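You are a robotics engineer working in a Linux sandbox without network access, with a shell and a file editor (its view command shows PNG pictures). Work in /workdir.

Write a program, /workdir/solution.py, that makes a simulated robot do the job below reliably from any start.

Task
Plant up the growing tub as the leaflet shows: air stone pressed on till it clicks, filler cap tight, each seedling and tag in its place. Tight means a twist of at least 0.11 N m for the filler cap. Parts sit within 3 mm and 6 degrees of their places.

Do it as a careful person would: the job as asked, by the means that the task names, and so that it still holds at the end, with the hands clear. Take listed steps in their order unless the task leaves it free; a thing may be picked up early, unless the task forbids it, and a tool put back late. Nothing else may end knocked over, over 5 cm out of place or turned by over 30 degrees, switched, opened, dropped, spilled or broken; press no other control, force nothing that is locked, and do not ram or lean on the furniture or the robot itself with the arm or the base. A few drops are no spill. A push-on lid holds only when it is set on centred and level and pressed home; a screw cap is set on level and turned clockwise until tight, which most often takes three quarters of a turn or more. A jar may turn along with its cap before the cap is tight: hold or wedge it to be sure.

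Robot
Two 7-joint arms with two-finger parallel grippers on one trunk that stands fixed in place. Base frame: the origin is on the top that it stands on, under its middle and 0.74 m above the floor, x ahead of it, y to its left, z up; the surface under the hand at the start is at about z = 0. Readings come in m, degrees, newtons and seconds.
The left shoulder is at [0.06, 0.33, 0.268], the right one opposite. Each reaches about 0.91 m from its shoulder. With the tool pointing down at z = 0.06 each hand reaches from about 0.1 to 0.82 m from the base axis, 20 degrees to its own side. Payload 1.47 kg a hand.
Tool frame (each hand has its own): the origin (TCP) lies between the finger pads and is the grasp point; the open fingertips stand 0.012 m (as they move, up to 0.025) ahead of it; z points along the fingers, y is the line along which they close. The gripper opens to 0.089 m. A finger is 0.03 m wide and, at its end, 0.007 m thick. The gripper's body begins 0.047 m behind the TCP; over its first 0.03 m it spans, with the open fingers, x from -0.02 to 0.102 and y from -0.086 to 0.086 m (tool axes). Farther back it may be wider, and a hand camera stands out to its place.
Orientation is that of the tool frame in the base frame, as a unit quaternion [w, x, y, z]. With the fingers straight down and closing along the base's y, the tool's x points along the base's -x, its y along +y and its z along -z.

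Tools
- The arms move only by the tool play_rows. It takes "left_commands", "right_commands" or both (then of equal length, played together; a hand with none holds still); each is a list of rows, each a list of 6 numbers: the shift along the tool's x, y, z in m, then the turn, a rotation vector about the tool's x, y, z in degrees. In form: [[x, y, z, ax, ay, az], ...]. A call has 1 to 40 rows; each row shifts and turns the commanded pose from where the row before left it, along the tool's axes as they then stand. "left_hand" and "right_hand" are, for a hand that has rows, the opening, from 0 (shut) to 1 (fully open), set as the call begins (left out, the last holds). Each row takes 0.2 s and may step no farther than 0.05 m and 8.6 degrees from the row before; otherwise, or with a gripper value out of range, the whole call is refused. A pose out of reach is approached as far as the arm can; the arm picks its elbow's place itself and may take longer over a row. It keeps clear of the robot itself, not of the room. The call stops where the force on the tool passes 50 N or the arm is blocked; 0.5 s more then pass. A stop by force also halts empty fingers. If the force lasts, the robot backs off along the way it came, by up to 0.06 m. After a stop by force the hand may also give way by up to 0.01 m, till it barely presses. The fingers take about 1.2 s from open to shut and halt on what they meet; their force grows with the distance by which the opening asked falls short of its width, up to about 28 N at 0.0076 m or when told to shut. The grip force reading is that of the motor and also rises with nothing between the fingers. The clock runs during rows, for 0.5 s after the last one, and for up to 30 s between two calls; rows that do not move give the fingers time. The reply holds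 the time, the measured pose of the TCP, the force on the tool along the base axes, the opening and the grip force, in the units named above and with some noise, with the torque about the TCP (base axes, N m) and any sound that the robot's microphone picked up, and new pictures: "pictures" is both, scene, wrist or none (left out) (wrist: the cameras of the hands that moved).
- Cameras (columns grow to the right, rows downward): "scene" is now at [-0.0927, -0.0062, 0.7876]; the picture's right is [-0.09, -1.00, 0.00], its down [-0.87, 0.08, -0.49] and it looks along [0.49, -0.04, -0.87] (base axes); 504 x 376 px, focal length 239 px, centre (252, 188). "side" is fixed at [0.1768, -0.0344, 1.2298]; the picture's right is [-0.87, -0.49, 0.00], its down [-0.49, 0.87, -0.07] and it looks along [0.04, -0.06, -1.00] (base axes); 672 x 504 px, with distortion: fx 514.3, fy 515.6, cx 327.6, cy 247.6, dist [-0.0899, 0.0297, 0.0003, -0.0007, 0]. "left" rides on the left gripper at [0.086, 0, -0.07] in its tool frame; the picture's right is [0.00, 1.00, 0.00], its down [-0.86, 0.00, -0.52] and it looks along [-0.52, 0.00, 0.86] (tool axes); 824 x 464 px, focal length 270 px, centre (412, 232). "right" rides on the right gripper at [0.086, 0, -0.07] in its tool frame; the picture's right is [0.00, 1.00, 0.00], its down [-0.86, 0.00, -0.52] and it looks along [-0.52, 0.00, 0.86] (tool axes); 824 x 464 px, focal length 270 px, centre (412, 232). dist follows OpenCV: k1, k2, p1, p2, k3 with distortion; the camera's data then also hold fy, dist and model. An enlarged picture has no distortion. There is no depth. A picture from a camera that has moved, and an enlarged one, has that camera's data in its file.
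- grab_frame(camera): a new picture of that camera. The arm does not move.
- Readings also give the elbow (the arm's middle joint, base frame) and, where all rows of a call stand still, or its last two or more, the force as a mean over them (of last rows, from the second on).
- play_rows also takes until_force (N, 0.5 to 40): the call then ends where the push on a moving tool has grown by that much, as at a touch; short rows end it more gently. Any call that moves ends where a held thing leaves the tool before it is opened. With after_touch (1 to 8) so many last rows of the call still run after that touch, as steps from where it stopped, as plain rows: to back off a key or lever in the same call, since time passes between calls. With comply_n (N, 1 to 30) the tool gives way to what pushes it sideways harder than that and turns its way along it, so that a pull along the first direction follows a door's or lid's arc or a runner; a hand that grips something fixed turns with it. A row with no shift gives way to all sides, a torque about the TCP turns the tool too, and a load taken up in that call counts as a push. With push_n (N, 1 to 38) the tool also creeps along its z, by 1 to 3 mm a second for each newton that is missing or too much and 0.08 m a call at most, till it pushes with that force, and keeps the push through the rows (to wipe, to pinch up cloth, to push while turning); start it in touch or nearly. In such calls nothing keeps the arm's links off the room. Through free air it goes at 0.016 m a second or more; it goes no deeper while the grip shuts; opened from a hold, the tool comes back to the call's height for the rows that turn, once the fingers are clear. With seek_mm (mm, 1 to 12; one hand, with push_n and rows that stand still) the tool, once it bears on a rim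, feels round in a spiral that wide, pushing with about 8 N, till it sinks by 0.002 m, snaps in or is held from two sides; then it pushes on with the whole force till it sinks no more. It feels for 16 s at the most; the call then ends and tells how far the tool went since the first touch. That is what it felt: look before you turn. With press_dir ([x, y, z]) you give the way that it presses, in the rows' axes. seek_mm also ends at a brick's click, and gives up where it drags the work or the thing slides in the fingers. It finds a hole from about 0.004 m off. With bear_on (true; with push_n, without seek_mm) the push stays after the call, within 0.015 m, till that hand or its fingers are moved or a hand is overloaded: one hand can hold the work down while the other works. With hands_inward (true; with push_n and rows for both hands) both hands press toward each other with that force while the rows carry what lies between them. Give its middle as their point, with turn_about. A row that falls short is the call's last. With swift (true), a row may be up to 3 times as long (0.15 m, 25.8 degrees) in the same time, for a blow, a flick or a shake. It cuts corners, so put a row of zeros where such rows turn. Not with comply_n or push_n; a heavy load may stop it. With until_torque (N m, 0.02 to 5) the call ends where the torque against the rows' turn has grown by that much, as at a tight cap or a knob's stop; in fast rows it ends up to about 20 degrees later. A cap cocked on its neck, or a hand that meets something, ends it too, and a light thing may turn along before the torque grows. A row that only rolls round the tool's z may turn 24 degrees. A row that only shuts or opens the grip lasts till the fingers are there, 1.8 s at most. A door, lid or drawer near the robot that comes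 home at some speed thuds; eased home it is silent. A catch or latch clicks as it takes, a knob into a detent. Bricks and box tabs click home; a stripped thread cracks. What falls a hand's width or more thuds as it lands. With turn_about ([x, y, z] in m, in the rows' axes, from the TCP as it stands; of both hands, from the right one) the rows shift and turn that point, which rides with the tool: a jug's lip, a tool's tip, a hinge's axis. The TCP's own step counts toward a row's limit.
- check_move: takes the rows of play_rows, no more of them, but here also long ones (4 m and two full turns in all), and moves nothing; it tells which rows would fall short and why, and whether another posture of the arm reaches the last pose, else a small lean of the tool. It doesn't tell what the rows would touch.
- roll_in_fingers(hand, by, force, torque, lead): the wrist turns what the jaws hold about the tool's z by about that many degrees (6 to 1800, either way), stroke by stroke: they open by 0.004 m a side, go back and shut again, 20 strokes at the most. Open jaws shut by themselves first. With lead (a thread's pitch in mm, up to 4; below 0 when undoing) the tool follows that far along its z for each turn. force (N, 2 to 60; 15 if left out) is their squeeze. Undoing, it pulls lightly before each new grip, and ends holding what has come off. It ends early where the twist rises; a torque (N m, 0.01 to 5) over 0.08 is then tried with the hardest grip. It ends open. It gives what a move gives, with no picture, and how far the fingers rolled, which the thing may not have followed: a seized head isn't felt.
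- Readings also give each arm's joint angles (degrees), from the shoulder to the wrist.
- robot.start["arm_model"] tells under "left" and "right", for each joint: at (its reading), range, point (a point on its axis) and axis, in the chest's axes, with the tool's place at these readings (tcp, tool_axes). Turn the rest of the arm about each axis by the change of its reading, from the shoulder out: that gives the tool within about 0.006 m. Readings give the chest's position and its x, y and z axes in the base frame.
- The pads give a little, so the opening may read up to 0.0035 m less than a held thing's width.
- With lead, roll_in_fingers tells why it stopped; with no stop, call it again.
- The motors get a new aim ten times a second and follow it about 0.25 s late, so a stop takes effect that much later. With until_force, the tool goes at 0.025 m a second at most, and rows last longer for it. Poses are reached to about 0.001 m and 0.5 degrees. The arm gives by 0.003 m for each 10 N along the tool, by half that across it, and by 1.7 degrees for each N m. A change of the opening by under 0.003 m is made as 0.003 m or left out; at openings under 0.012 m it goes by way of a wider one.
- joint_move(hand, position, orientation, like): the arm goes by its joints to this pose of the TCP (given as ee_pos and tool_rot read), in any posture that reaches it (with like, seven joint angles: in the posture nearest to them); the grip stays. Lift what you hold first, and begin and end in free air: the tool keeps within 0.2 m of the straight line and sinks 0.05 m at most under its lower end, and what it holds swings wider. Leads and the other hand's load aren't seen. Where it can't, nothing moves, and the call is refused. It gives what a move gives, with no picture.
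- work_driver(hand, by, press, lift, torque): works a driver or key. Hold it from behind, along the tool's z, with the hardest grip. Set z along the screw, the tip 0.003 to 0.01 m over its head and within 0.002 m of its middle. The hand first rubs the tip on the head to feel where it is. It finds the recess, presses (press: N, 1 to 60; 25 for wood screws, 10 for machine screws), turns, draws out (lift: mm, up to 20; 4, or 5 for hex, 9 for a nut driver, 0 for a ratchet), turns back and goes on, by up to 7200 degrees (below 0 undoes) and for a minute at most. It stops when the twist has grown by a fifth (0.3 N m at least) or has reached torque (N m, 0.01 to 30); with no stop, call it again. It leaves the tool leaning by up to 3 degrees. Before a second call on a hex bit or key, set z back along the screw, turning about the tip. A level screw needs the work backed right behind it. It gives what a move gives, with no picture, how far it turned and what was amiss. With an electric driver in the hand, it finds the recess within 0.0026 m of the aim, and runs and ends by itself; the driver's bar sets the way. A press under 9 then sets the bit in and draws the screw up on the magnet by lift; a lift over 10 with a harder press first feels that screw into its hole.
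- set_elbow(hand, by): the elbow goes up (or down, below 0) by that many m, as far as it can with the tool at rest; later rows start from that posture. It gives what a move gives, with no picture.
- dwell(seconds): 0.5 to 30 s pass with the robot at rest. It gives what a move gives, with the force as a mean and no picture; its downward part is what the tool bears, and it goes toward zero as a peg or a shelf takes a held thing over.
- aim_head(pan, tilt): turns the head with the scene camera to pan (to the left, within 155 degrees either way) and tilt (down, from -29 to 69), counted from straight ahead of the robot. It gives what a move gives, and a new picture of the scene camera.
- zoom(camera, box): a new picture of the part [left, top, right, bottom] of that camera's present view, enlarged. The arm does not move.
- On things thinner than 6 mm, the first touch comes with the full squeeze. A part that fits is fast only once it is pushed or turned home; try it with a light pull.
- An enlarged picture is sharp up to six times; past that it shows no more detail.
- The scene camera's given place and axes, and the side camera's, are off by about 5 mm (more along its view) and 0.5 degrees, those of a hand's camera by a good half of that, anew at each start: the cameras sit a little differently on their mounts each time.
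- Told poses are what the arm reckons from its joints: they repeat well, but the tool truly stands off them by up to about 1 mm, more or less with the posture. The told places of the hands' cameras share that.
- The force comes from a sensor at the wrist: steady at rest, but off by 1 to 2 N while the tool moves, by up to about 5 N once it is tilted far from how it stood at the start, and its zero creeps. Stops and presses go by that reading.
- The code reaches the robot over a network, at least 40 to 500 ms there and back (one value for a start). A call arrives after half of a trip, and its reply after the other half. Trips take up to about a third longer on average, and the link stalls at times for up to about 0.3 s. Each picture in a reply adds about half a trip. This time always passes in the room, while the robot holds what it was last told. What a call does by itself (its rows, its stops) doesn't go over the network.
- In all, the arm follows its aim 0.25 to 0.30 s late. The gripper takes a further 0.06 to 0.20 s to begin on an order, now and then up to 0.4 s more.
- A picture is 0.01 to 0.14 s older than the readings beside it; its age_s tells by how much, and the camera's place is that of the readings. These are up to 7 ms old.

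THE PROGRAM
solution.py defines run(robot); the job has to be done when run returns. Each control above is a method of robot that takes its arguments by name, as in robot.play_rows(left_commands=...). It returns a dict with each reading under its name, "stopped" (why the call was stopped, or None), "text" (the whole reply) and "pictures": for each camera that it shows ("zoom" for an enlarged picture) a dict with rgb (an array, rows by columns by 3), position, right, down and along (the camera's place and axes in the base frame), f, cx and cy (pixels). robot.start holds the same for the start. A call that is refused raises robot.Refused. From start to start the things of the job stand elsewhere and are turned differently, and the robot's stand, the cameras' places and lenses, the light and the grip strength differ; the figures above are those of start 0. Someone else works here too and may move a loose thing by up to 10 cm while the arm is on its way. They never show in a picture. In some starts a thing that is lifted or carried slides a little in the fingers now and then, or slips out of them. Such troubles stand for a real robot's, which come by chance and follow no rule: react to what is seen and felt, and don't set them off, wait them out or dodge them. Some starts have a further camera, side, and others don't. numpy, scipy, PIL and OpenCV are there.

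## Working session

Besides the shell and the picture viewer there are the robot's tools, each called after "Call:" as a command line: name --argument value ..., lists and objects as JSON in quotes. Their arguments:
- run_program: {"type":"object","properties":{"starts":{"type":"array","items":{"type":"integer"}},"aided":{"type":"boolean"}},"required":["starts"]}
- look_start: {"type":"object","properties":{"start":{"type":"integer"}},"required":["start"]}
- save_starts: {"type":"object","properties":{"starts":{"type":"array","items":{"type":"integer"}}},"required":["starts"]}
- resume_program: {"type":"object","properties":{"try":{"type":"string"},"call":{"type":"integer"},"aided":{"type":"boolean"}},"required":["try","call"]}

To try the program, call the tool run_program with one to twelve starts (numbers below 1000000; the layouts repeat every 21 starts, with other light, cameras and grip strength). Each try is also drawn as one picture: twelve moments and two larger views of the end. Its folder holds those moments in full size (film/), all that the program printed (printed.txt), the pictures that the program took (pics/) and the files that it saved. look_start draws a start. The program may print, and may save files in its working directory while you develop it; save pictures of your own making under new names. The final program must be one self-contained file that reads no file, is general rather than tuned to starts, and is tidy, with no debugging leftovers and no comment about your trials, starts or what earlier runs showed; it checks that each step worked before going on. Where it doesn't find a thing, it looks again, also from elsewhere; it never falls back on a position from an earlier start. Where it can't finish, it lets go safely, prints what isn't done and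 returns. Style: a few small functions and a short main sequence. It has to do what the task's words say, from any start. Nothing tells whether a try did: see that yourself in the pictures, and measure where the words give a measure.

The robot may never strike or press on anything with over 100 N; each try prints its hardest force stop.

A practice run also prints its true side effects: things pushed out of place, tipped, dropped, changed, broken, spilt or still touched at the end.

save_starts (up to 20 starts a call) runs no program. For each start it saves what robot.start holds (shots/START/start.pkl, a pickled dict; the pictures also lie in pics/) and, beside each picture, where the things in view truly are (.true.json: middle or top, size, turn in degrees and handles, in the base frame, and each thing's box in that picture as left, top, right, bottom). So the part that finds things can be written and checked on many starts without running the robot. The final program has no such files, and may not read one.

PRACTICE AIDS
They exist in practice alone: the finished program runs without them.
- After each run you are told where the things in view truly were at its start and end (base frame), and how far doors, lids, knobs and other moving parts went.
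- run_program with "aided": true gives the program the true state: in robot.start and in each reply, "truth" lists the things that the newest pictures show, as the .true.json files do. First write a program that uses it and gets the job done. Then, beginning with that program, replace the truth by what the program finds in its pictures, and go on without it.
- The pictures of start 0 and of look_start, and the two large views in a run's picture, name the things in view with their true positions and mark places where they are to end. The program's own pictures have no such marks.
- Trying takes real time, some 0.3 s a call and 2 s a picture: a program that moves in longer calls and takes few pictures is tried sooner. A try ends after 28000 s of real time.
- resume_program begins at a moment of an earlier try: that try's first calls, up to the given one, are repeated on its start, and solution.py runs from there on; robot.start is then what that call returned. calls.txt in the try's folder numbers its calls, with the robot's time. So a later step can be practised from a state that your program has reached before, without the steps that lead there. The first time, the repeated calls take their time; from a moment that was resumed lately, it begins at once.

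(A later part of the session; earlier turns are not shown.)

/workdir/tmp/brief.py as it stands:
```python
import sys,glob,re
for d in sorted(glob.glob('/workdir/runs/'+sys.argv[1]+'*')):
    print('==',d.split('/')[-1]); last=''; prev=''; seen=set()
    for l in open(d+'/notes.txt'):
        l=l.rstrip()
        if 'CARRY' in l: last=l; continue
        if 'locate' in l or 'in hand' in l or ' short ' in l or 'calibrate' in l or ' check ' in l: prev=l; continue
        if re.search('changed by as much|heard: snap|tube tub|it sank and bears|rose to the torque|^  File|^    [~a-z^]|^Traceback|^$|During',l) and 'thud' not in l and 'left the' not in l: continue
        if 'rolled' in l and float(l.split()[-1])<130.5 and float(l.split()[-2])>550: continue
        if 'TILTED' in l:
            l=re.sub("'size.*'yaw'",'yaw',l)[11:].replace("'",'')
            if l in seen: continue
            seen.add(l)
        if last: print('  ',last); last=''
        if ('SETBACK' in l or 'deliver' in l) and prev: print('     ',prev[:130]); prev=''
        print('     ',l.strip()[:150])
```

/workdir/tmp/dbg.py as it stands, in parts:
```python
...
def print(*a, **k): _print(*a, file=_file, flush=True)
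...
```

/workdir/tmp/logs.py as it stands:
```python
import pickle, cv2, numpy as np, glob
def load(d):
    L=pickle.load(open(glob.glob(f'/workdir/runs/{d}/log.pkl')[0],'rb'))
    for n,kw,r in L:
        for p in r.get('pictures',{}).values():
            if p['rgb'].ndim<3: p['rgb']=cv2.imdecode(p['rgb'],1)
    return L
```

Call:
run_program --starts '[43,44,45,46,47,48,49,50,51,52]' --aided true

```text
start 43: the program ran to its end; ended at 1681 s after 779 calls; force stops 0; side effects: none; picture: runs/023_start43/film.png
truly, at the start (base frame, m): growing tub middle [0.336, -0.268, 0.043], turned 68.0 degrees; tub lid middle [0.471, 0.109, 0.02], turned -62.0 degrees; net pot middle [0.359, -0.498, 0.018], turned -101.0 degrees; green basil seedling middle [0.293, -0.707, 0.039], turned -35.0 degrees; control tag middle [0.455, -0.674, 0.046], turned -90.0 degrees; net pot middle [0.098, -0.44, 0.018], turned 131.0 degrees; green basil seedling middle [0.185, -0.608, 0.039], turned -156.0 degrees; experiment tag middle [0.455, -0.578, 0.046], turned -90.0 degrees; net pot middle [0.323, -0.622, 0.018], turned 157.0 degrees; purple basil seedling middle [0.103, -0.713, 0.039], turned -120.0 degrees; control tag middle [0.455, -0.626, 0.046], turned -90.0 degrees; net pot middle [0.206, -0.792, 0.018], turned 145.0 degrees; purple basil seedling middle [0.624, -0.613, 0.039], turned -85.0 degrees; experiment tag middle [0.455, -0.722, 0.046], turned -90.0 degrees; air stone middle [0.271, 0.11, 0.015], turned -100.0 degrees; filler cap middle [0.095, 0.033, 0.009], turned 100.0 degrees
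truly, at the end (base frame, m): growing tub middle [0.337, -0.268, 0.043], turned 65.0 degrees; tub lid middle [0.345, -0.271, 0.095], turned -115.0 degrees; net pot middle [0.334, -0.192, 0.081], turned 8.0 degrees; green basil seedling middle [0.293, -0.707, 0.039], turned -35.0 degrees; control tag middle [0.455, -0.674, 0.046], turned -90.0 degrees; net pot middle [0.413, -0.228, 0.081], turned -52.0 degrees; green basil seedling middle [0.411, -0.229, 0.105], turned -87.0 degrees; experiment tag middle [0.455, -0.578, 0.046], turned -90.0 degrees; net pot middle [0.279, -0.312, 0.081], turned -144.0 degrees; purple basil seedling middle [0.208, -0.494, 0.017], turned -78.0 degrees; control tag middle [0.455, -0.626, 0.046], turned -90.0 degrees; net pot middle [0.357, -0.349, 0.081], turned 166.0 degrees; purple basil seedling middle [0.334, -0.194, 0.105], turned -55.0 degrees; experiment tag middle [0.455, -0.722, 0.046], turned -90.0 degrees; air stone middle [0.344, -0.271, 0.033], turned -126.0 degrees; filler cap middle [0.345, -0.271, 0.109], turned 75.0 degrees
calls 775 t 1681.0 real 2202

start 44: the program ran to its end; ended at 1702 s after 837 calls; force stops 0; side effects: none; picture: runs/023_start44/film.png
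truly, at the start (base frame, m): growing tub middle [0.332, 0.065, 0.043], turned -171.0 degrees; tub lid middle [0.414, 0.385, 0.02], turned -178.0 degrees; net pot middle [0.193, -0.115, 0.018], turned 179.0 degrees; green basil seedling middle [0.264, -0.385, 0.039], turned 26.0 degrees; control tag middle [0.455, -0.374, 0.046], turned -90.0 degrees; net pot middle [0.357, -0.243, 0.018], turned 84.0 degrees; green basil seedling middle [0.334, -0.163, 0.039], turned -154.0 degrees; experiment tag middle [0.455, -0.278, 0.046], turned -90.0 degrees; net pot middle [0.176, -0.354, 0.018], turned 7.0 degrees; purple basil seedling middle [0.397, -0.318, 0.039], turned -28.0 degrees; control tag middle [0.455, -0.326, 0.046], turned -90.0 degrees; net pot middle [0.162, -0.231, 0.018], turned -148.0 degrees; purple basil seedling middle [0.633, -0.319, 0.039], turned 118.0 degrees; experiment tag middle [0.455, -0.422, 0.046], turned -90.0 degrees; air stone middle [0.255, 0.253, 0.015], turned 107.0 degrees; filler cap middle [0.165, 0.256, 0.009], turned -153.0 degrees
truly, at the end (base frame, m): growing tub middle [0.32, 0.072, 0.043], turned -171.0 degrees; tub lid middle [0.319, 0.08, 0.095], turned -171.0 degrees; net pot middle [0.247, 0.112, 0.081], turned 35.0 degrees; green basil seedling middle [0.264, -0.385, 0.039], turned 26.0 degrees; control tag middle [0.455, -0.374, 0.046], turned -90.0 degrees; net pot middle [0.391, 0.047, 0.081], turned 85.0 degrees; green basil seedling middle [0.334, -0.163, 0.039], turned -154.0 degrees; experiment tag middle [0.455, -0.278, 0.046], turned -90.0 degrees; net pot middle [0.377, 0.133, 0.081], turned -46.0 degrees; purple basil seedling middle [0.394, -0.316, 0.039], turned -43.0 degrees; control tag middle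 [0.455, -0.326, 0.046], turned -90.0 degrees; net pot middle [0.014, -0.1, 0.022], turned 176.0 degrees; purple basil seedling middle [0.633, -0.319, 0.039], turned 118.0 degrees; experiment tag middle [0.455, -0.422, 0.046], turned -90.0 degrees; air stone middle [0.318, 0.08, 0.033], turned -44.0 degrees; filler cap middle [0.319, 0.08, 0.109], turned -150.0 degrees
calls 837 t 1702.1 real 2339

start 45: the program ran to its end; ended at 875 s after 466 calls; force stops 0; side effects: none; picture: runs/023_start45/film.png
truly, at the start (base frame, m): growing tub middle [0.312, -0.239, 0.043], turned 176.0 degrees; tub lid middle [0.391, 0.065, 0.02], turned -93.0 degrees; net pot middle [0.523, -0.737, 0.018], turned 129.0 degrees; green basil seedling middle [0.192, -0.682, 0.039], turned -75.0 degrees; control tag middle [0.413, -0.672, 0.046], turned -61.0 degrees; net pot middle [0.032, -0.566, 0.018], turned -82.0 degrees; green basil seedling middle [0.288, -0.605, 0.039], turned -164.0 degrees; experiment tag middle [0.366, -0.588, 0.046], turned -61.0 degrees; net pot middle [0.369, -0.445, 0.018], turned 76.0 degrees; purple basil seedling middle [0.568, -0.572, 0.039], turned -143.0 degrees; control tag middle [0.389, -0.63, 0.046], turned -61.0 degrees; net pot middle [0.062, -0.779, 0.018], turned -116.0 degrees; purple basil seedling middle [0.262, -0.388, 0.039], turned -135.0 degrees; experiment tag middle [0.436, -0.714, 0.046], turned -61.0 degrees; air stone middle [0.229, -0.004, 0.015], turned 135.0 degrees; filler cap middle [0.049, -0.149, 0.009], turned -123.0 degrees
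truly, at the end (base frame, m): growing tub middle [0.305, -0.231, 0.043], turned 169.0 degrees; tub lid middle [0.305, -0.224, 0.095], turned 169.0 degrees; net pot middle [0.361, -0.279, 0.081], turned -102.0 degrees; green basil seedling middle [0.378, -0.196, 0.105], turned 19.0 degrees; control tag middle [0.433, -0.204, 0.123], turned -11.0 degrees; net pot middle [0.249, -0.169, 0.081], turned 86.0 degrees; green basil seedling middle [0.25, -0.17, 0.105], turned -80.0 degrees; experiment tag middle [0.177, -0.242, 0.123], turned 168.0 degrees; net pot middle [0.231, -0.253, 0.081], turned -14.0 degrees; purple basil seedling middle [0.362, -0.28, 0.105], turned -31.0 degrees; control tag middle [0.417, -0.29, 0.123], turned -12.0 degrees; net pot middle [0.378, -0.195, 0.081], turned 22.0 degrees; purple basil seedling middle [0.233, -0.253, 0.105], turned -93.0 degrees; experiment tag middle [0.194, -0.155, 0.123], turned -11.0 degrees; air stone middle [0.306, -0.223, 0.033], turned 132.0 degrees; filler cap middle [0.305, -0.224, 0.109], turned -146.0 degrees
calls 467 t None real 1183

start 46: the program ran to its end; ended at 1229 s after 536 calls; force stops 0; side effects: none; picture: runs/023_start46/film.png
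truly, at the start (base frame, m): growing tub middle [0.288, 0.142, 0.043], turned -96.0 degrees; tub lid middle [0.494, 0.447, 0.02], turned -19.0 degrees; net pot middle [0.549, -0.236, 0.018], turned -111.0 degrees; green basil seedling middle [0.332, -0.187, 0.039], turned -87.0 degrees; control tag middle [0.457, -0.273, 0.046], turned -94.0 degrees; net pot middle [0.183, -0.147, 0.018], turned 15.0 degrees; green basil seedling middle [0.618, -0.328, 0.039], turned 73.0 degrees; experiment tag middle [0.464, -0.178, 0.046], turned -94.0 degrees; net pot middle [0.063, -0.223, 0.018], turned -167.0 degrees; purple basil seedling middle [0.135, 0.023, 0.039], turned 82.0 degrees; control tag middle [0.46, -0.225, 0.046], turned -94.0 degrees; net pot middle [0.292, -0.387, 0.018], turned 107.0 degrees; purple basil seedling middle [0.332, -0.279, 0.039], turned -125.0 degrees; experiment tag middle [0.453, -0.321, 0.046], turned -94.0 degrees; air stone middle [0.438, 0.196, 0.015], turned -171.0 degrees; filler cap middle [0.279, 0.524, 0.009], turned -128.0 degrees
truly, at the end (base frame, m): growing tub middle [0.288, 0.144, 0.043], turned -99.0 degrees; tub lid middle [0.279, 0.146, 0.095], turned -99.0 degrees; net pot middle [0.332, 0.204, 0.081], turned -114.0 degrees; green basil seedling middle [0.227, 0.087, 0.105], turned -54.0 degrees; control tag middle [0.255, 0.273, 0.123], turned -99.0 degrees; net pot middle [0.313, 0.074, 0.081], turned -19.0 degrees; green basil seedling middle [0.246, 0.218, 0.105], turned 36.0 degrees; experiment tag middle [0.302, 0.019, 0.123], turned -99.0 degrees; net pot middle [0.227, 0.086, 0.081], turned 104.0 degrees; purple basil seedling middle [0.312, 0.073, 0.105], turned -29.0 degrees; control tag middle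 [0.338, 0.26, 0.123], turned -99.0 degrees; net pot middle [0.247, 0.218, 0.081], turned 65.0 degrees; purple basil seedling middle [0.332, 0.205, 0.105], turned -70.0 degrees; experiment tag middle [0.221, 0.032, 0.123], turned -99.0 degrees; filler cap middle [0.279, 0.146, 0.109], turned 161.0 degrees; vacuum gauge middle [0.28, 0.685, 0.029], turned -90.0 degrees
calls 537 t None real 1664

start 47: the program ran to its end; ended at 1072 s after 553 calls; force stops 0; side effects: none; picture: runs/023_start47/film.png
truly, at the start (base frame, m): growing tub middle [0.272, -0.127, 0.043], turned -1.0 degrees; tub lid middle [0.434, 0.297, 0.02], turned 99.0 degrees; net pot middle [0.189, -0.366, 0.018], turned 170.0 degrees; green basil seedling middle [0.325, -0.588, 0.039], turned 89.0 degrees; control tag middle [0.451, -0.49, 0.046], turned -90.0 degrees; net pot middle [0.291, -0.487, 0.018], turned 71.0 degrees; green basil seedling middle [0.45, -0.618, 0.039], turned 28.0 degrees; experiment tag middle [0.451, -0.394, 0.046], turned -90.0 degrees; net pot middle [0.136, -0.493, 0.018], turned -14.0 degrees; purple basil seedling middle [0.386, -0.587, 0.039], turned -102.0 degrees; control tag middle [0.451, -0.442, 0.046], turned -90.0 degrees; net pot middle [0.252, -0.586, 0.018], turned 152.0 degrees; purple basil seedling middle [0.299, -0.357, 0.039], turned 86.0 degrees; experiment tag middle [0.451, -0.538, 0.046], turned -90.0 degrees; air stone middle [0.315, 0.087, 0.015], turned 0.0 degrees; filler cap middle [0.179, 0.084, 0.009], turned 102.0 degrees
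truly, at the end (base frame, m): growing tub middle [0.275, -0.129, 0.043], turned -4.0 degrees; tub lid middle [0.275, -0.137, 0.095], turned -4.0 degrees; net pot middle [0.344, -0.099, 0.081], turned -150.0 degrees; green basil seedling middle [0.339, -0.184, 0.105], turned -94.0 degrees; control tag middle [0.151, -0.171, 0.123], turned -4.0 degrees; net pot middle [0.338, -0.184, 0.081], turned -166.0 degrees; green basil seedling middle [0.207, -0.174, 0.105], turned 97.0 degrees; experiment tag middle [0.4, -0.105, 0.123], turned -4.0 degrees; net pot middle [0.212, -0.088, 0.081], turned 165.0 degrees; purple basil seedling middle [0.213, -0.089, 0.105], turned 27.0 degrees; control tag middle [0.157, -0.085, 0.123], turned -4.0 degrees; net pot middle [0.207, -0.174, 0.081], turned -106.0 degrees; purple basil seedling middle [0.346, -0.098, 0.105], turned 141.0 degrees; experiment tag middle [0.394, -0.189, 0.123], turned -4.0 degrees; air stone middle [0.274, -0.137, 0.033], turned -21.0 degrees; filler cap middle [0.275, -0.137, 0.109], turned 96.0 degrees
calls 554 t None real 1464

start 48: the program ran to its end; ended at 1005 s after 530 calls; force stops 0; side effects: none; picture: runs/023_start48/film.png
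truly, at the start (base frame, m): growing tub middle [0.357, 0.061, 0.043], turned 92.0 degrees; tub lid middle [0.396, 0.435, 0.02], turned 170.0 degrees; net pot middle [0.539, -0.252, 0.018], turned -154.0 degrees; green basil seedling middle [0.144, -0.048, 0.039], turned 175.0 degrees; control tag middle [0.455, -0.274, 0.046], turned -90.0 degrees; net pot middle [0.181, -0.164, 0.018], turned 91.0 degrees; green basil seedling middle [0.285, -0.211, 0.039], turned 65.0 degrees; experiment tag middle [0.455, -0.178, 0.046], turned -90.0 degrees; net pot middle [0.338, -0.304, 0.018], turned 46.0 degrees; purple basil seedling middle [0.238, -0.276, 0.039], turned -18.0 degrees; control tag middle [0.455, -0.226, 0.046], turned -90.0 degrees; net pot middle [0.052, -0.198, 0.018], turned -6.0 degrees; purple basil seedling middle [0.237, -0.347, 0.039], turned -67.0 degrees; experiment tag middle [0.455, -0.322, 0.046], turned -90.0 degrees; air stone middle [0.132, 0.407, 0.015], turned -145.0 degrees; filler cap middle [0.156, 0.215, 0.009], turned 18.0 degrees
truly, at the end (base frame, m): growing tub middle [0.357, 0.062, 0.043], turned 91.0 degrees; tub lid middle [0.366, 0.062, 0.095], turned 91.0 degrees; net pot middle [0.408, 0.128, 0.081], turned -138.0 degrees; green basil seedling middle [0.407, 0.127, 0.105], turned -141.0 degrees; control tag middle [0.408, -0.06, 0.123], turned -89.0 degrees; net pot middle [0.323, 0.127, 0.081], turned 28.0 degrees; green basil seedling middle [0.41, -0.004, 0.105], turned 91.0 degrees; experiment tag middle [0.32, 0.183, 0.123], turned -89.0 degrees; net pot middle [0.323, -0.005, 0.081], turned 72.0 degrees; purple basil seedling middle [0.323, 0.127, 0.105], turned 178.0 degrees; control tag middle [0.324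, -0.06, 0.123], turned -89.0 degrees; net pot middle [0.41, -0.003, 0.081], turned -143.0 degrees; purple basil seedling middle [0.323, -0.006, 0.105], turned -23.0 degrees; experiment tag middle [0.406, 0.185, 0.123], turned -89.0 degrees; filler cap middle [0.366, 0.062, 0.109], turned 1.0 degrees; vacuum gauge middle [0.28, 0.685, 0.029], turned -90.0 degrees
calls 531 t None real 1378

start 49: the program ran to its end; ended at 899 s after 467 calls; force stops 0; side effects: none; picture: runs/023_start49/film.png
truly, at the start (base frame, m): growing tub middle [0.242, -0.285, 0.043], turned 86.0 degrees; tub lid middle [0.398, 0.072, 0.02], turned -8.0 degrees; net pot middle [0.159, -0.802, 0.018], turned 123.0 degrees; green basil seedling middle [0.358, -0.721, 0.039], turned 12.0 degrees; control tag middle [0.455, -0.674, 0.046], turned -90.0 degrees; net pot middle [0.139, -0.549, 0.018], turned -163.0 degrees; green basil seedling middle [0.181, -0.707, 0.039], turned 168.0 degrees; experiment tag middle [0.455, -0.578, 0.046], turned -90.0 degrees; net pot middle [0.302, -0.559, 0.018], turned -122.0 degrees; purple basil seedling middle [0.278, -0.66, 0.039], turned -149.0 degrees; control tag middle [0.455, -0.626, 0.046], turned -90.0 degrees; net pot middle [0.589, -0.754, 0.018], turned -62.0 degrees; purple basil seedling middle [0.443, -0.478, 0.039], turned 112.0 degrees; experiment tag middle [0.455, -0.722, 0.046], turned -90.0 degrees; air stone middle [0.068, -0.141, 0.015], turned 144.0 degrees; filler cap middle [0.132, -0.064, 0.009], turned 114.0 degrees
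truly, at the end (base frame, m): growing tub middle [0.243, -0.287, 0.043], turned 84.0 degrees; tub lid middle [0.252, -0.287, 0.095], turned 84.0 degrees; net pot middle [0.202, -0.348, 0.081], turned 72.0 degrees; green basil seedling middle [0.288, -0.356, 0.105], turned 52.0 degrees; control tag middle [0.28, -0.413, 0.123], turned -96.0 degrees; net pot middle [0.216, -0.218, 0.081], turned -159.0 degrees; green basil seedling middle [0.303, -0.226, 0.105], turned -91.0 degrees; experiment tag middle [0.223, -0.161, 0.123], turned 84.0 degrees; net pot middle [0.302, -0.226, 0.081], turned -50.0 degrees; purple basil seedling middle [0.202, -0.347, 0.105], turned -81.0 degrees; net pot middle [0.288, -0.357, 0.081], turned -39.0 degrees; purple basil seedling middle [0.217, -0.217, 0.105], turned 46.0 degrees; experiment tag middle [0.308, -0.171, 0.123], turned 85.0 degrees; air stone middle [0.251, -0.288, 0.033], turned 128.0 degrees; filler cap middle [0.252, -0.287, 0.109], turned 138.0 degrees; yellow cartridge middle [0.365, 0.48, 0.043], turned -90.0 degrees
calls 468 t None real 1176

start 50: the program ran to its end; ended at 1025 s after 514 calls; force stops 0; side effects: none; picture: runs/023_start50/film.png
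truly, at the start (base frame, m): growing tub middle [0.228, -0.089, 0.043], turned 69.0 degrees; tub lid middle [0.383, 0.263, 0.02], turned -89.0 degrees; net pot middle [0.421, -0.075, 0.018], turned -92.0 degrees; green basil seedling middle [0.456, -0.334, 0.039], turned -49.0 degrees; control tag middle [0.469, -0.497, 0.046], turned -104.0 degrees; net pot middle [0.306, -0.579, 0.018], turned 159.0 degrees; green basil seedling middle [0.189, -0.319, 0.039], turned -58.0 degrees; experiment tag middle [0.492, -0.404, 0.046], turned -104.0 degrees; net pot middle [0.167, -0.428, 0.018], turned -122.0 degrees; purple basil seedling middle [0.383, -0.584, 0.039], turned 10.0 degrees; control tag middle [0.481, -0.45, 0.046], turned -104.0 degrees; net pot middle [0.278, -0.476, 0.018], turned 152.0 degrees; purple basil seedling middle [0.273, -0.312, 0.039], turned -23.0 degrees; experiment tag middle [0.458, -0.544, 0.046], turned -104.0 degrees; air stone middle [0.156, 0.175, 0.015], turned 108.0 degrees; filler cap middle [0.204, 0.272, 0.009], turned 144.0 degrees
truly, at the end (base frame, m): growing tub middle [0.234, -0.08, 0.043], turned 62.0 degrees; tub lid middle [0.241, -0.083, 0.095], turned -118.0 degrees; net pot middle [0.234, -0.004, 0.081], turned -94.0 degrees; green basil seedling middle [0.249, -0.162, 0.105], turned -12.0 degrees; control tag middle [0.221, -0.21, 0.123], turned 62.0 degrees; net pot middle [0.25, -0.161, 0.081], turned 172.0 degrees; green basil seedling middle [0.31, -0.043, 0.105], turned 4.0 degrees; experiment tag middle [0.258, 0.047, 0.123], turned -118.0 degrees; net pot middle [0.311, -0.044, 0.081], turned -38.0 degrees; purple basil seedling middle [0.173, -0.121, 0.105], turned 116.0 degrees; control tag middle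 [0.146, -0.17, 0.123], turned 62.0 degrees; net pot middle [0.173, -0.121, 0.081], turned -178.0 degrees; purple basil seedling middle [0.235, -0.006, 0.105], turned -101.0 degrees; experiment tag middle [0.336, 0.006, 0.123], turned 62.0 degrees; filler cap middle [0.241, -0.083, 0.109], turned 70.0 degrees; purple cartridge middle [0.365, 0.64, 0.043], turned -90.0 degrees
calls 515 t None real 1410

start 51: the program ran to its end; ended at 1763 s after 705 calls; force stops 0; side effects: none; picture: runs/023_start51/film.png
truly, at the start (base frame, m): growing tub middle [0.28, -0.109, 0.043], turned -137.0 degrees; tub lid middle [0.424, 0.225, 0.02], turned -170.0 degrees; net pot middle [0.053, -0.449, 0.018], turned 118.0 degrees; green basil seedling middle [0.617, -0.51, 0.039], turned 152.0 degrees; control tag middle [0.447, -0.575, 0.046], turned -93.0 degrees; net pot middle [0.206, -0.391, 0.018], turned 158.0 degrees; green basil seedling middle [0.364, -0.7, 0.039], turned 107.0 degrees; experiment tag middle [0.453, -0.479, 0.046], turned -93.0 degrees; net pot middle [0.081, -0.561, 0.018], turned 22.0 degrees; purple basil seedling middle [0.354, -0.36, 0.039], turned -154.0 degrees; control tag middle [0.45, -0.527, 0.046], turned -93.0 degrees; net pot middle [0.192, -0.599, 0.018], turned -170.0 degrees; purple basil seedling middle [0.331, -0.579, 0.039], turned 42.0 degrees; experiment tag middle [0.444, -0.623, 0.046], turned -93.0 degrees; air stone middle [0.172, 0.235, 0.015], turned 94.0 degrees; filler cap middle [0.216, 0.132, 0.009], turned 118.0 degrees
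truly, at the end (base frame, m): growing tub middle [0.204, -0.116, 0.043], turned -141.0 degrees; tub lid middle [0.2, -0.109, 0.095], turned -141.0 degrees; net pot middle [0.122, -0.116, 0.081], turned -16.0 degrees; green basil seedling middle [0.122, -0.117, 0.105], turned -107.0 degrees; control tag middle [0.268, 0.002, 0.123], turned 40.0 degrees; net pot middle [0.177, -0.183, 0.081], turned -95.0 degrees; green basil seedling middle [0.224, -0.034, 0.105], turned -138.0 degrees; experiment tag middle [0.132, -0.218, 0.123], turned 39.0 degrees; net pot middle [0.279, -0.1, 0.081], turned 90.0 degrees; purple basil seedling middle [0.177, -0.184, 0.105], turned 105.0 degrees; control tag middle [0.32, -0.063, 0.123], turned 39.0 degrees; net pot middle [0.225, -0.033, 0.081], turned -9.0 degrees; purple basil seedling middle [0.278, -0.1, 0.105], turned 127.0 degrees; experiment tag middle [0.077, -0.15, 0.123], turned 39.0 degrees; air stone middle [0.199, -0.11, 0.033], turned -167.0 degrees; filler cap middle [0.2, -0.109, 0.109], turned 172.0 degrees
calls 706 t None real 2368

start 52: the program ran to its end; ended at 712 s after 341 calls; force stops 0; side effects: none; picture: runs/023_start52/film.png
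truly, at the start (base frame, m): growing tub middle [0.263, 0.034, 0.043], turned 171.0 degrees; tub lid middle [0.492, 0.4, 0.02], turned 21.0 degrees; net pot middle [0.255, -0.222, 0.018], turned 100.0 degrees; green basil seedling middle [0.56, -0.31, 0.039], turned -118.0 degrees; control tag middle [0.456, -0.386, 0.046], turned -88.0 degrees; net pot middle [0.033, -0.118, 0.018], turned 148.0 degrees; green basil seedling middle [0.295, -0.14, 0.039], turned 164.0 degrees; experiment tag middle [0.453, -0.29, 0.046], turned -88.0 degrees; net pot middle [0.361, -0.337, 0.018], turned -91.0 degrees; purple basil seedling middle [0.385, -0.255, 0.039], turned -130.0 degrees; control tag middle [0.454, -0.338, 0.046], turned -88.0 degrees; net pot middle [0.206, -0.387, 0.018], turned -24.0 degrees; purple basil seedling middle [0.295, -0.378, 0.039], turned -125.0 degrees; experiment tag middle [0.457, -0.434, 0.046], turned -88.0 degrees; air stone middle [0.251, 0.287, 0.015], turned 109.0 degrees; filler cap middle [0.126, 0.23, 0.009], turned 33.0 degrees
truly, at the end (base frame, m): growing tub middle [0.263, 0.035, 0.043], turned 171.0 degrees; tub lid middle [0.264, 0.042, 0.095], turned -8.0 degrees; net pot middle [0.255, -0.222, 0.018], turned 100.0 degrees; green basil seedling middle [0.56, -0.31, 0.039], turned -118.0 degrees; control tag middle [0.456, -0.386, 0.046], turned -88.0 degrees; net pot middle [0.033, -0.118, 0.018], turned 148.0 degrees; green basil seedling middle [0.295, -0.14, 0.039], turned 164.0 degrees; experiment tag middle [0.453, -0.29, 0.046], turned -88.0 degrees; net pot middle [0.361, -0.337, 0.018], turned -91.0 degrees; purple basil seedling middle [0.385, -0.255, 0.039], turned -130.0 degrees; control tag middle [0.454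, -0.338, 0.046], turned -88.0 degrees; net pot middle [0.206, -0.387, 0.018], turned -24.0 degrees; purple basil seedling middle [0.295, -0.378, 0.039], turned -125.0 degrees; experiment tag middle [0.457, -0.434, 0.046], turned -88.0 degrees; air stone middle [0.264, 0.042, 0.033], turned 94.0 degrees; filler cap middle [0.126, 0.23, 0.009], turned 33.0 degrees
calls 341 t 712.1 real 1086
```

```bash
cd /workdir/tmp; python3 brief.py 023; python3 fin.py 023
```

```text
== 023_start43
   [280] CARRY green seedling right 0.0 -> 0.0 lean 0.0 0.0 14.34
      [291] t=629.7 play_rows the held thing left the tool; the commanded p []
      [287] locate green seedling d=[0.1 0.1 0. ] 0.3/0.0 ERR=[ 0.1 -1.  -0. ] tilt 0 [0.8427 0.8764]
      SETBACK something slipped out of the right hand
      [335] identify green seedling d=[  0.4  -0.5 -30.4] 0.8/0.0 ERR=[-0.7  0.2  0. ] tilt 0 1.04 6
   [358] CARRY purple seedling right 0.0 -> 0.0 lean 0.0 0.0 13.23
      [370] t=780.6 play_rows None ['heard: thud']
      [371] t=781.3 joint_move the held thing left the tool; the commanded p []
      [365] locate purple seedling d=[-0. -0.  0.] 0.2/0.0 ERR=[-0.1 -0.1  0. ] tilt 0 [0.8315 0.8764]
      SETBACK something slipped out of the right hand
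      [413] identify purple seedling d=[  24.2    4.2 -179. ] 34.3/86.0 ERR=[-1.  -0.4 -0.1] tilt 86 0.99 6
   [413] CARRY purple seedling right 86.0 -> 86.0 lean 12.0 12.0 7.41
      [458] identify purple seedling d=[ 0.6 -0.9 -1. ] -0.1/86.0 ERR=[-1.5  0.1 -0.1] tilt 86 0.96 6
   [458] CARRY purple seedling right 86.0 -> 0.0 lean 12.0 74.0 6.97
      REFUSED joint_move it found no way there; nothing moved [25.0, -73.76324745128177, 60.730014955975726, 175.2471681379066, -17.775388643941, 71.9827750
      [477] short purple seedling d=[ 0.8 -0.1  0.4] -0.1/85.9
      SETBACK the right arm refused a move: it found no way there; nothing moved
      [521] identify purple seedling d=[249.  277.8  74.9] -73.6/0.0 ERR=[ 92.6 -41.5  23. ] tilt 0 0.53 6
      [542] identify purple seedling d=[-2.1  9.9  0.1] 0.3/86.0 ERR=[-1.2 -0.4 -0.1] tilt 86 0.97 6
   [542] CARRY purple seedling right 86.0 -> 0.0 lean 12.0 74.0 6.93
      REFUSED joint_move it found no way there; nothing moved [25.0, -73.76324745128177, 60.730014955975726, 175.2471681379066, -17.775388643941, 71.9827750
      [561] short purple seedling d=[-0.8  0.2  0.7] 0.1/86.1
      SETBACK the right arm refused a move: it found no way there; nothing moved
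      [605] identify purple seedling d=[0.1 0.6 0.6] -0.1/86.0 ERR=[-0.9 -0.1 -0.1] tilt 86 1.0 6
   [605] CARRY purple seedling right 86.0 -> 0.0 lean 12.0 74.0 6.92
      REFUSED joint_move it found no way there; nothing moved [25.0, -73.76324745128177, 60.730014955975726, 175.2471681379066, -17.775388643941, 71.9827750
      [624] short purple seedling d=[-0.2 -0.7  0.1] -0.1/85.9
      SETBACK the right arm refused a move: it found no way there; nothing moved
      [668] identify purple seedling d=[-0.7  0.8  0.2] 0.0/86.0 ERR=[-1.   0.4 -0.1] tilt 86 1.0 6
   [668] CARRY purple seedling right 86.0 -> 0.0 lean 12.0 74.0 6.91
      REFUSED joint_move it found no way there; nothing moved [25.0, -73.76324745128177, 60.730014955975726, 175.2471681379066, -17.775388643941, 71.9827750
      [687] short purple seedling d=[-0.9 -0.3  0.4] 0.2/86.3
      SETBACK the right arm refused a move: it found no way there; nothing moved
      [731] identify purple seedling d=[255.6 270.4  74.4] -78.0/0.0 ERR=[ 92.8 -41.2  23. ] tilt 0 0.5 6
      [752] identify purple seedling d=[-0.3  0.5 -0.5] -0.2/86.0 ERR=[-1.5 -0.5 -0.1] tilt 86 0.99 6
   [752] CARRY purple seedling right 86.0 -> 0.0 lean 12.0 74.0 6.9
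      REFUSED joint_move it found no way there; nothing moved [25.0, -73.76324745128177, 60.730014955975726, 175.2471681379066, -17.775388643941, 71.9827750
      [771] short purple seedling d=[-0.2  0.5  0.6] 0.2/85.8
      SETBACK the right arm refused a move: it found no way there; nothing moved
      ~~~~^^^^^
      <run_path>.Setback: the purple seedling could not be put in its place
== 023_start44
   [210] CARRY net pot left 0.0 -> 0.0 lean 0.0 0.0 14.18
      [224] t=504.5 joint_move the held thing left the tool; the commanded p ['heard: thud']
      [218] locate net pot d=[ 0.9 -8.1  0. ] 1.8/0.0 ERR=[ 0.4 -0.9  0. ] tilt 0 [0.9831 0.9661]
      SETBACK something slipped out of the left hand
      [265] identify net pot d=[  5.7  50.1 -91.2] -106.8/180.0 ERR=[-0.2  0.7 26.8] tilt 0 0.79 6
   [265] CARRY net pot left 180.0 -> 74.0 lean 36.0 70.0 6.6
      [310] identify net pot d=[ 44.8 -79.7 -18.2] 155.2/0.0 ERR=[-0.4  0.3  0. ] tilt 0 0.97 6
   [358] CARRY net pot right 0.0 -> 0.0 lean 58.0 58.0 6.39
      REFUSED joint_move it found no way there; nothing moved [-16.825459252827915, -54.13403282528618, 52.79059964874585, 153.69445624160682, -7.0222750918
      [358] check net pot d=[ 0.8 -0.7  0. ] 0.0/0.0 ERR=[ 0.6  0.  -0. ] tilt 0 1.0
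      SETBACK the right arm refused a move: it found no way there; nothing moved
      [401] identify net pot d=[-2.   0.8  0. ] -3.7/0.0 ERR=[ 0.8 -0.1  0. ] tilt 0 0.93 6
   [448] CARRY purple seedling right 0.0 -> 0.0 lean 0.0 0.0 10.12
      [477] short purple seedling d=[-0.9  0.1 -0.3] -0.2/0.2
      SETBACK the purple seedling does not go down into its place
      [521] identify purple seedling d=[-0.6 -0.5  0.2] -5.7/0.0 ERR=[ 0.4  0.3 -0. ] tilt 0 1.02 6
   [521] CARRY purple seedling right 0.0 -> 0.0 lean 0.0 0.0 11.64
      [549] t=1161.6 play_rows the held thing left the tool; the commanded p []
      [547] in hand purple seedling d=[0.3 0.1 0.6] 0.0/0.2 ERR=[-0.3  0.1  0.2] tilt 0 [0.9663]
      SETBACK the purple seedling does not go down into its place
      [591] identify purple seedling d=[ -3.3   0.6 -19.4] 4.3/0.0 ERR=[0.2 0.5 0. ] tilt 0 1.06 6
   [591] CARRY purple seedling right 0.0 -> 0.0 lean 0.0 0.0 13.28
      [619] short purple seedling d=[-0.7 -0.3 -1.1] -0.3/0.4
      SETBACK the purple seedling does not go down into its place
      [663] identify purple seedling d=[-0.2  0.3  0.7] 0.6/0.0 ERR=[ 0.5  0.5 -0. ] tilt 0 1.03 6
   [663] CARRY purple seedling right 0.0 -> 0.0 lean 0.0 0.0 13.72
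      [691] short purple seedling d=[-0.3 -0.2 -1.3] 0.0/0.2
      SETBACK the purple seedling does not go down into its place
      [735] identify purple seedling d=[-1.2 -0.8  7.7] -2.7/0.0 ERR=[ 0.1 -0.2  0. ] tilt 0 1.04 6
   [735] CARRY purple seedling right 0.0 -> 0.0 lean 0.0 0.0 13.07
      [763] short purple seedling d=[-0.4  0.3 -0.3] 0.3/0.0
      SETBACK the purple seedling does not go down into its place
      [805] identify purple seedling d=[-1.   0.1 -0.1] -0.5/0.0 ERR=[ 0.5  0.3 -0. ] tilt 0 1.05 6
   [805] CARRY purple seedling right 0.0 -> 0.0 lean 0.0 0.0 13.58
      [833] short purple seedling d=[ 0.6  1.2 -0.2] 0.1/0.5
      SETBACK the purple seedling does not go down into its place
      ~~~~^^^^^
      <run_path>.Setback: the purple seedling could not be put in its place
== 023_start45
   [420] CARRY white tag right 0.0 -> 0.0 lean 0.0 0.0 14.06
      [464] identify white tag d=[-0.7  0.2  1. ] 179.8/4.0 ERR=[-0.5  0.3  1. ] tilt 4 yaw -0.5 0.8 6 lid
== 023_start46
   [352] CARRY orange tag right 0.0 -> 0.0 lean 0.0 0.0 13.66
      [397] identify orange tag d=[0. 0. 0.] -180.0/0.0 ERR=[-0.4  1.3 -0. ] tilt 0 yaw -0.6 0.88 6 lid
   [421] CARRY white tag right 0.0 -> 0.0 lean 0.0 0.0 13.6
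      [466] identify white tag d=[ 1.2  0.3 -1.5] 179.7/1.7 ERR=[-0.1  0.7 -1.5] tilt 3 yaw 0.2 0.71 6 lid
   [466] CARRY white tag left 1.65 -> 0.0 lean 1.46 0.78 13.38
      [510] identify white tag d=[0. 0. 0.] -0.0/0.0 ERR=[-1.3  1.  -0. ] tilt 0 yaw -0.4 0.72 6 lid
== 023_start47
   [92] CARRY lid left 0.0 -> 0.0 lean 0.0 0.0 14.1
      [101] locate lid d=[0. 0. 0.] -0.0/0.0 ERR=[ 93.9 -10.1   0. ] tilt 0 yaw -2.4 [0.9745 0.0175]
      SETBACK the lid is not where it was
      [145] identify lid d=[-93.2  10.2   0. ] -178.0/0.0 ERR=[0.7 0.1 0. ] tilt 0 yaw -0.5 0.97 6
   [265] CARRY net pot right 0.0 -> 0.0 lean 12.0 12.0 8.55
      [278] t=586.4 joint_move the held thing left the tool; the commanded p ['heard: thud']
      [272] locate net pot d=[-0.1  0.3  0. ] -0.7/0.0 ERR=[-0.5  0.3  0. ] tilt 0 [1.     0.9848]
      SETBACK something slipped out of the right hand
      [320] identify net pot d=[ -15.4  -10.3 -199.2] -21.5/0.0 ERR=[-0.9 -0.6  0. ] tilt 0 1.0 6
== 023_start48
   [392] CARRY orange tag right 0.0 -> 0.0 lean 0.0 0.0 13.61
      [437] identify orange tag d=[0. 0. 0.] -180.0/0.0 ERR=[ 2.  -0.3 -0. ] tilt 4 yaw -0.4 0.79 6 lid
   [484] CARRY white tag right 0.0 -> 0.0 lean 0.0 0.0 13.45
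      [528] identify white tag d=[ 0.4 -0.6  0.1] -179.9/4.6 ERR=[-0.1  0.4  0. ] tilt 5 yaw -0.3 0.81 6 lid
== 023_start49
   [207] CARRY net pot right 0.0 -> 0.0 lean 0.0 0.0 14.05
      [214] locate net pot d=[-0.  0.  0.] 0.1/0.0 ERR=[-14.9 -79.5   0. ] tilt 0 [1. 0.]
      SETBACK the net pot is not where it was
      [257] identify net pot d=[15.2 79.   0. ] 8.9/0.0 ERR=[ 0.3 -0.5  0. ] tilt 0 1.0 6
== 023_start50
   [467] CARRY white tag right 0.0 -> 0.0 lean 0.0 0.0 13.48
      [512] identify white tag d=[-0.6 -0.1 -0.1] 179.5/3.4 ERR=[-1.3  0.4 -0.2] tilt 4 yaw 0.1 0.82 6 lid
== 023_start51
   [92] CARRY air stone left 0.0 -> 0.0 lean 0.0 0.0 12.85
      [113] short air stone d=[ 0.1 -0.4  1.2] 0.0/0.2
      SETBACK the tub is not where it was
      [159] identify air stone d=[ 0.3  0.6 -1.9] -177.8/0.0 ERR=[1.8 0.1 0. ] tilt 0 0.91 6
   [182] CARRY lid left 0.0 -> 0.0 lean 0.0 0.0 13.27
      [212] in hand lid d=[0.  2.2 2.3] -4.9/3.6 ERR=[ 2.6  2.1 -2.5] tilt 0 yaw 3.3 [0.4324]
      SETBACK the lid does not go down into its place
      [259] identify lid d=[-0.7 -0.1  5. ] -8.7/0.0 ERR=[ 0.3 -0.1 -0. ] tilt 0 yaw 0.4 1.0 6
      [285] identify net pot d=[-73.7 244.8  17.2] -136.3/74.0 ERR=[-55.7 120.2   4.1] tilt 0 0.7 6
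   [312] CARRY filler cap left 0.0 -> 0.0 lean 0.0 0.0 11.89
      [331] short filler cap d=[-0.5  0.   5.9] -0.4/0.2
      SETBACK no arm can take the net pot to its place
      [376] identify net pot d=[  71.8 -244.8  -17.2] 105.6/0.0 ERR=[ 0.7 -0.8  0. ] tilt 0 0.94 6
== 023_start52
   [117] CARRY filler cap left 0.0 -> 0.0 lean 48.0 48.0 7.0
           [123] t=239.3 play_rows None ["left hand out of reach, approached as far as the arm can: row 1 (row 1: the arm would meet the
      SETBACK something is in the way of the left hand
      [165] identify filler cap d=[ 0.  -0.9  0. ] 12.3/0.0 ERR=[ 0.3 -1.   0. ] tilt 0 1.0 6
   [165] CARRY filler cap left 0.0 -> 0.0 lean 36.0 36.0 -0.32
           [171] t=348.2 play_rows None ["left hand out of reach, approached as far as the arm can: row 1 (row 1: the arm would meet the
      SETBACK something is in the way of the left hand
      [215] identify filler cap d=[-1.2 -1.   0. ] -3.9/0.0 ERR=[ 0.3 -0.9  0. ] tilt 0 1.0 6
   [215] CARRY filler cap left 0.0 -> 0.0 lean 48.0 48.0 -5.95
      REFUSED joint_move it found no way there; nothing moved [61.81107563933786, -56.761205940707576, -44.016565752285366, 153.69122676629195, 4.4763209993
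      SETBACK the left arm refused a move: it found no way there; nothing moved
      [258] identify filler cap d=[-0. -0. -0.] -0.3/0.0 ERR=[ 0.3 -0.9  0. ] tilt 0 1.0 6
      SETBACK no arm can take the filler cap to its place
      [298] identify filler cap d=[0. 0. 0.] -1.2/0.0 ERR=[ 0.3 -0.9  0. ] tilt 0 1.0 6
      SETBACK no arm can take the filler cap to its place
      [340] identify filler cap d=[-0. -0. -0.] 1.4/0.0 ERR=[ 0.3 -0.9  0. ] tilt 0 1.0 6
      SETBACK no arm can take the filler cap to its place
      ~~~~^^^^^
      <run_path>.Setback: the filler cap could not be put in its place
start43 cap 0.0 | pot 1.0 1.8 1.1 0.9 | seedling 1.0 0.9 | tag 
start44 cap 0.0 | pot 0.5 0.9 0.2 1.3z30 | seedling 0.6z25 | tag 
start45 cap 0.0 | pot 0.6 0.6 0.6 1.2 | seedling 1.6 1.3 1.8 1.2 | tag 1.1t4 0.7 3.6t5 0.9
start46 cap 0.0 | pot 0.2 0.5 1.7 1.9 | seedling 0.9 0.6 1.0 1.4 | tag 0.7 2.6t5 3.6t5 0.4t5
start47 cap 0.0 | pot 1.5 1.5 0.5 0.3 | seedling 1.5 1.0 1.3 2.3 | tag 0.8 0.9 0.7 0.6
start48 cap 0.0 | pot 0.3 1.2 0.8 1.2 | seedling 0.8 1.7 1.9 1.2 | tag 3.2t5 1.4 0.9t5 0.9t4
start49 cap 0.0 | pot 0.2 0.4 0.4 1.1 | seedling 1.1 1.2 1.3 0.9 | tag 2.0t2 1.5 1.0 1.0
start50 cap 0.0 | pot 0.5 1.4 1.0 2.1 | seedling 1.8 1.9 1.0 1.2 | tag 3.1t5 1.5 0.6 1.1t4
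start51 cap 0.0 | pot 1.3 1.1 1.2 1.6 | seedling 0.2 0.9 0.4 1.2 | tag 0.8 3.2t5 2.6t5 1.2
start52 cap  | pot  | seedling  | tag 
```

```bash
cd /workdir/tmp; cat sv.py; python3 - <<'E'
import pickle,numpy as np
np.set_printoptions(precision=3,suppress=True,linewidth=200)
L=pickle.load(open('../runs/023_start52/log.pkl','rb'))
for i in list(range(117,126))+list(range(166,173)):
    n,kw,r=L[i]
    print(i,n,np.array(r['left_ee_pos']),np.array(r['left_joint angles']), [l for l in r['text'].split('\n') if 'reach' in l])
E
```

```text
import sys,types,glob,warnings,time; sys.path.insert(0,'/workdir/tmp')
from logs import *; from truths import truth; from PIL import Image
warnings.simplefilter('ignore')
for f in sorted(glob.glob('/workdir/src/*.py')): exec(compile(open(f).read(),f,'exec'))
def replay(d,upto=None):
    """room and all views of a run"""
    L=load(d); st=L[0][2]; room=Room(types.SimpleNamespace(start=st)); rd=room.arms[0].readings; V=[]
    for i,(n,kw,r) in enumerate(L[:upto]):
        rd.update(r)
        for a in room.arms:
            if a.side in r.get('pictures',{}): V.append(room.view(a,r['pictures'][a.side])); V[-1].i=i; V[-1].truth=r.get('truth',[]); V[-1].gap=a.read('finger_gap')
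    return room,V,L
def survey(s):
    room,V,L=replay(sorted(glob.glob(f'/workdir/runs/01[12]_start{s}'))[-1].split('/')[-1])
    for a in room.arms:
        c=np.concatenate([v.colours(grid((.25,a.foot[1,3]*.3),.2,.33,0,.01)).reshape(-1,3) for v in V if v.arm is a]); a.grey=np.nanmedian(c,0)
    tr={}
    for n,kw,r in L:
        for t in r.get('truth',[]): tr[(t['name'],tuple(np.round(t['centre'],2)))]=t
    return room,V,list(tr.values())
END=[-.55,-.85,-.55,-.85,-.45,-.65,-.45,-.85,-.65,-.75,-.55,-.85,-.85,-.55,-.75,-.55,-.55,-.45,-.45,-.85,-.45]
NAMES={'tub':'growing tub','lid':'tub lid','green seedling':'green basil seedling','purple seedling':'purple basil seedling','orange tag':'experiment tag','white tag':'control tag'}
def picture(v,items=(),dim=True):
    im=(np.exp(v.layers[...,:3])-8).clip(0,255).astype(np.uint8)
    if dim: im[v.layers[...,3]<9]=im[v.layers[...,3]<9]*.75+20
    im=np.ascontiguousarray(im)
    for outl,T in items:
        for body,name in outl:
            P,_=silhouette(moved(T,body),v.camera()[:3,3],90); uv=v.project(P)
            for q in uv[np.abs(uv).max(1)<3000]: cv2.rectangle(im,(int(round(q[0])),int(round(q[1]))),(int(round(q[0])),int(round(q[1]))),(0,255,0),-1)
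    return im
def sheet(ims,cols=4,sc=1,fn='/workdir/tmp/m.png'):
    ims=[cv2.resize(im,None,fx=sc,fy=sc,interpolation=cv2.INTER_AREA if sc<1 else cv2.INTER_NEAREST) for im in ims]
    while len(ims)%cols: ims.append(ims[0]*0)
    Image.fromarray(np.vstack([np.hstack(ims[i:i+cols]) for i in range(0,len(ims),cols)])).save(fn)
K={k.name:k for k in (TUB,LID,LEAFLET,HOLDER,CAP,STONE,GREEN,PURPLE,POT,ORANGE,WHITE)}
def NOTE(*a): pass
def full(d):
    """replay with mounts and notes"""
    import re,os
    room,V,L=replay(d); N=pickle.load(open(f'/workdir/runs/{d}/notes.pkl','rb'))
    f=f'/workdir/runs/{d}/notes.txt'; f=f if os.path.exists(f) else f'/workdir/runs/{d}/printed.txt'
    ms=[np.array(re.findall(r'\[([^\[]*)\]\s*$',l)[0].split(),float) for l in open(f) if ' calibrate ' in l]
    for a,m in zip(room.arms,ms): a.mount=m
    return room,{v.i:v for v in V},L,N
def crop(v,T,items=(),h=80):
    c=v.project(T[None,:3,3])[0].astype(int); im=np.pad(picture(v,items),((300,300),(300,300),(0,0)))
    return im[c[1]+300-h:c[1]+300+h,c[0]+300-h:c[0]+300+h]Traceback (most recent call last):
  File "<stdin>", line 6, in <module>
KeyError: 'left_ee_pos'
```

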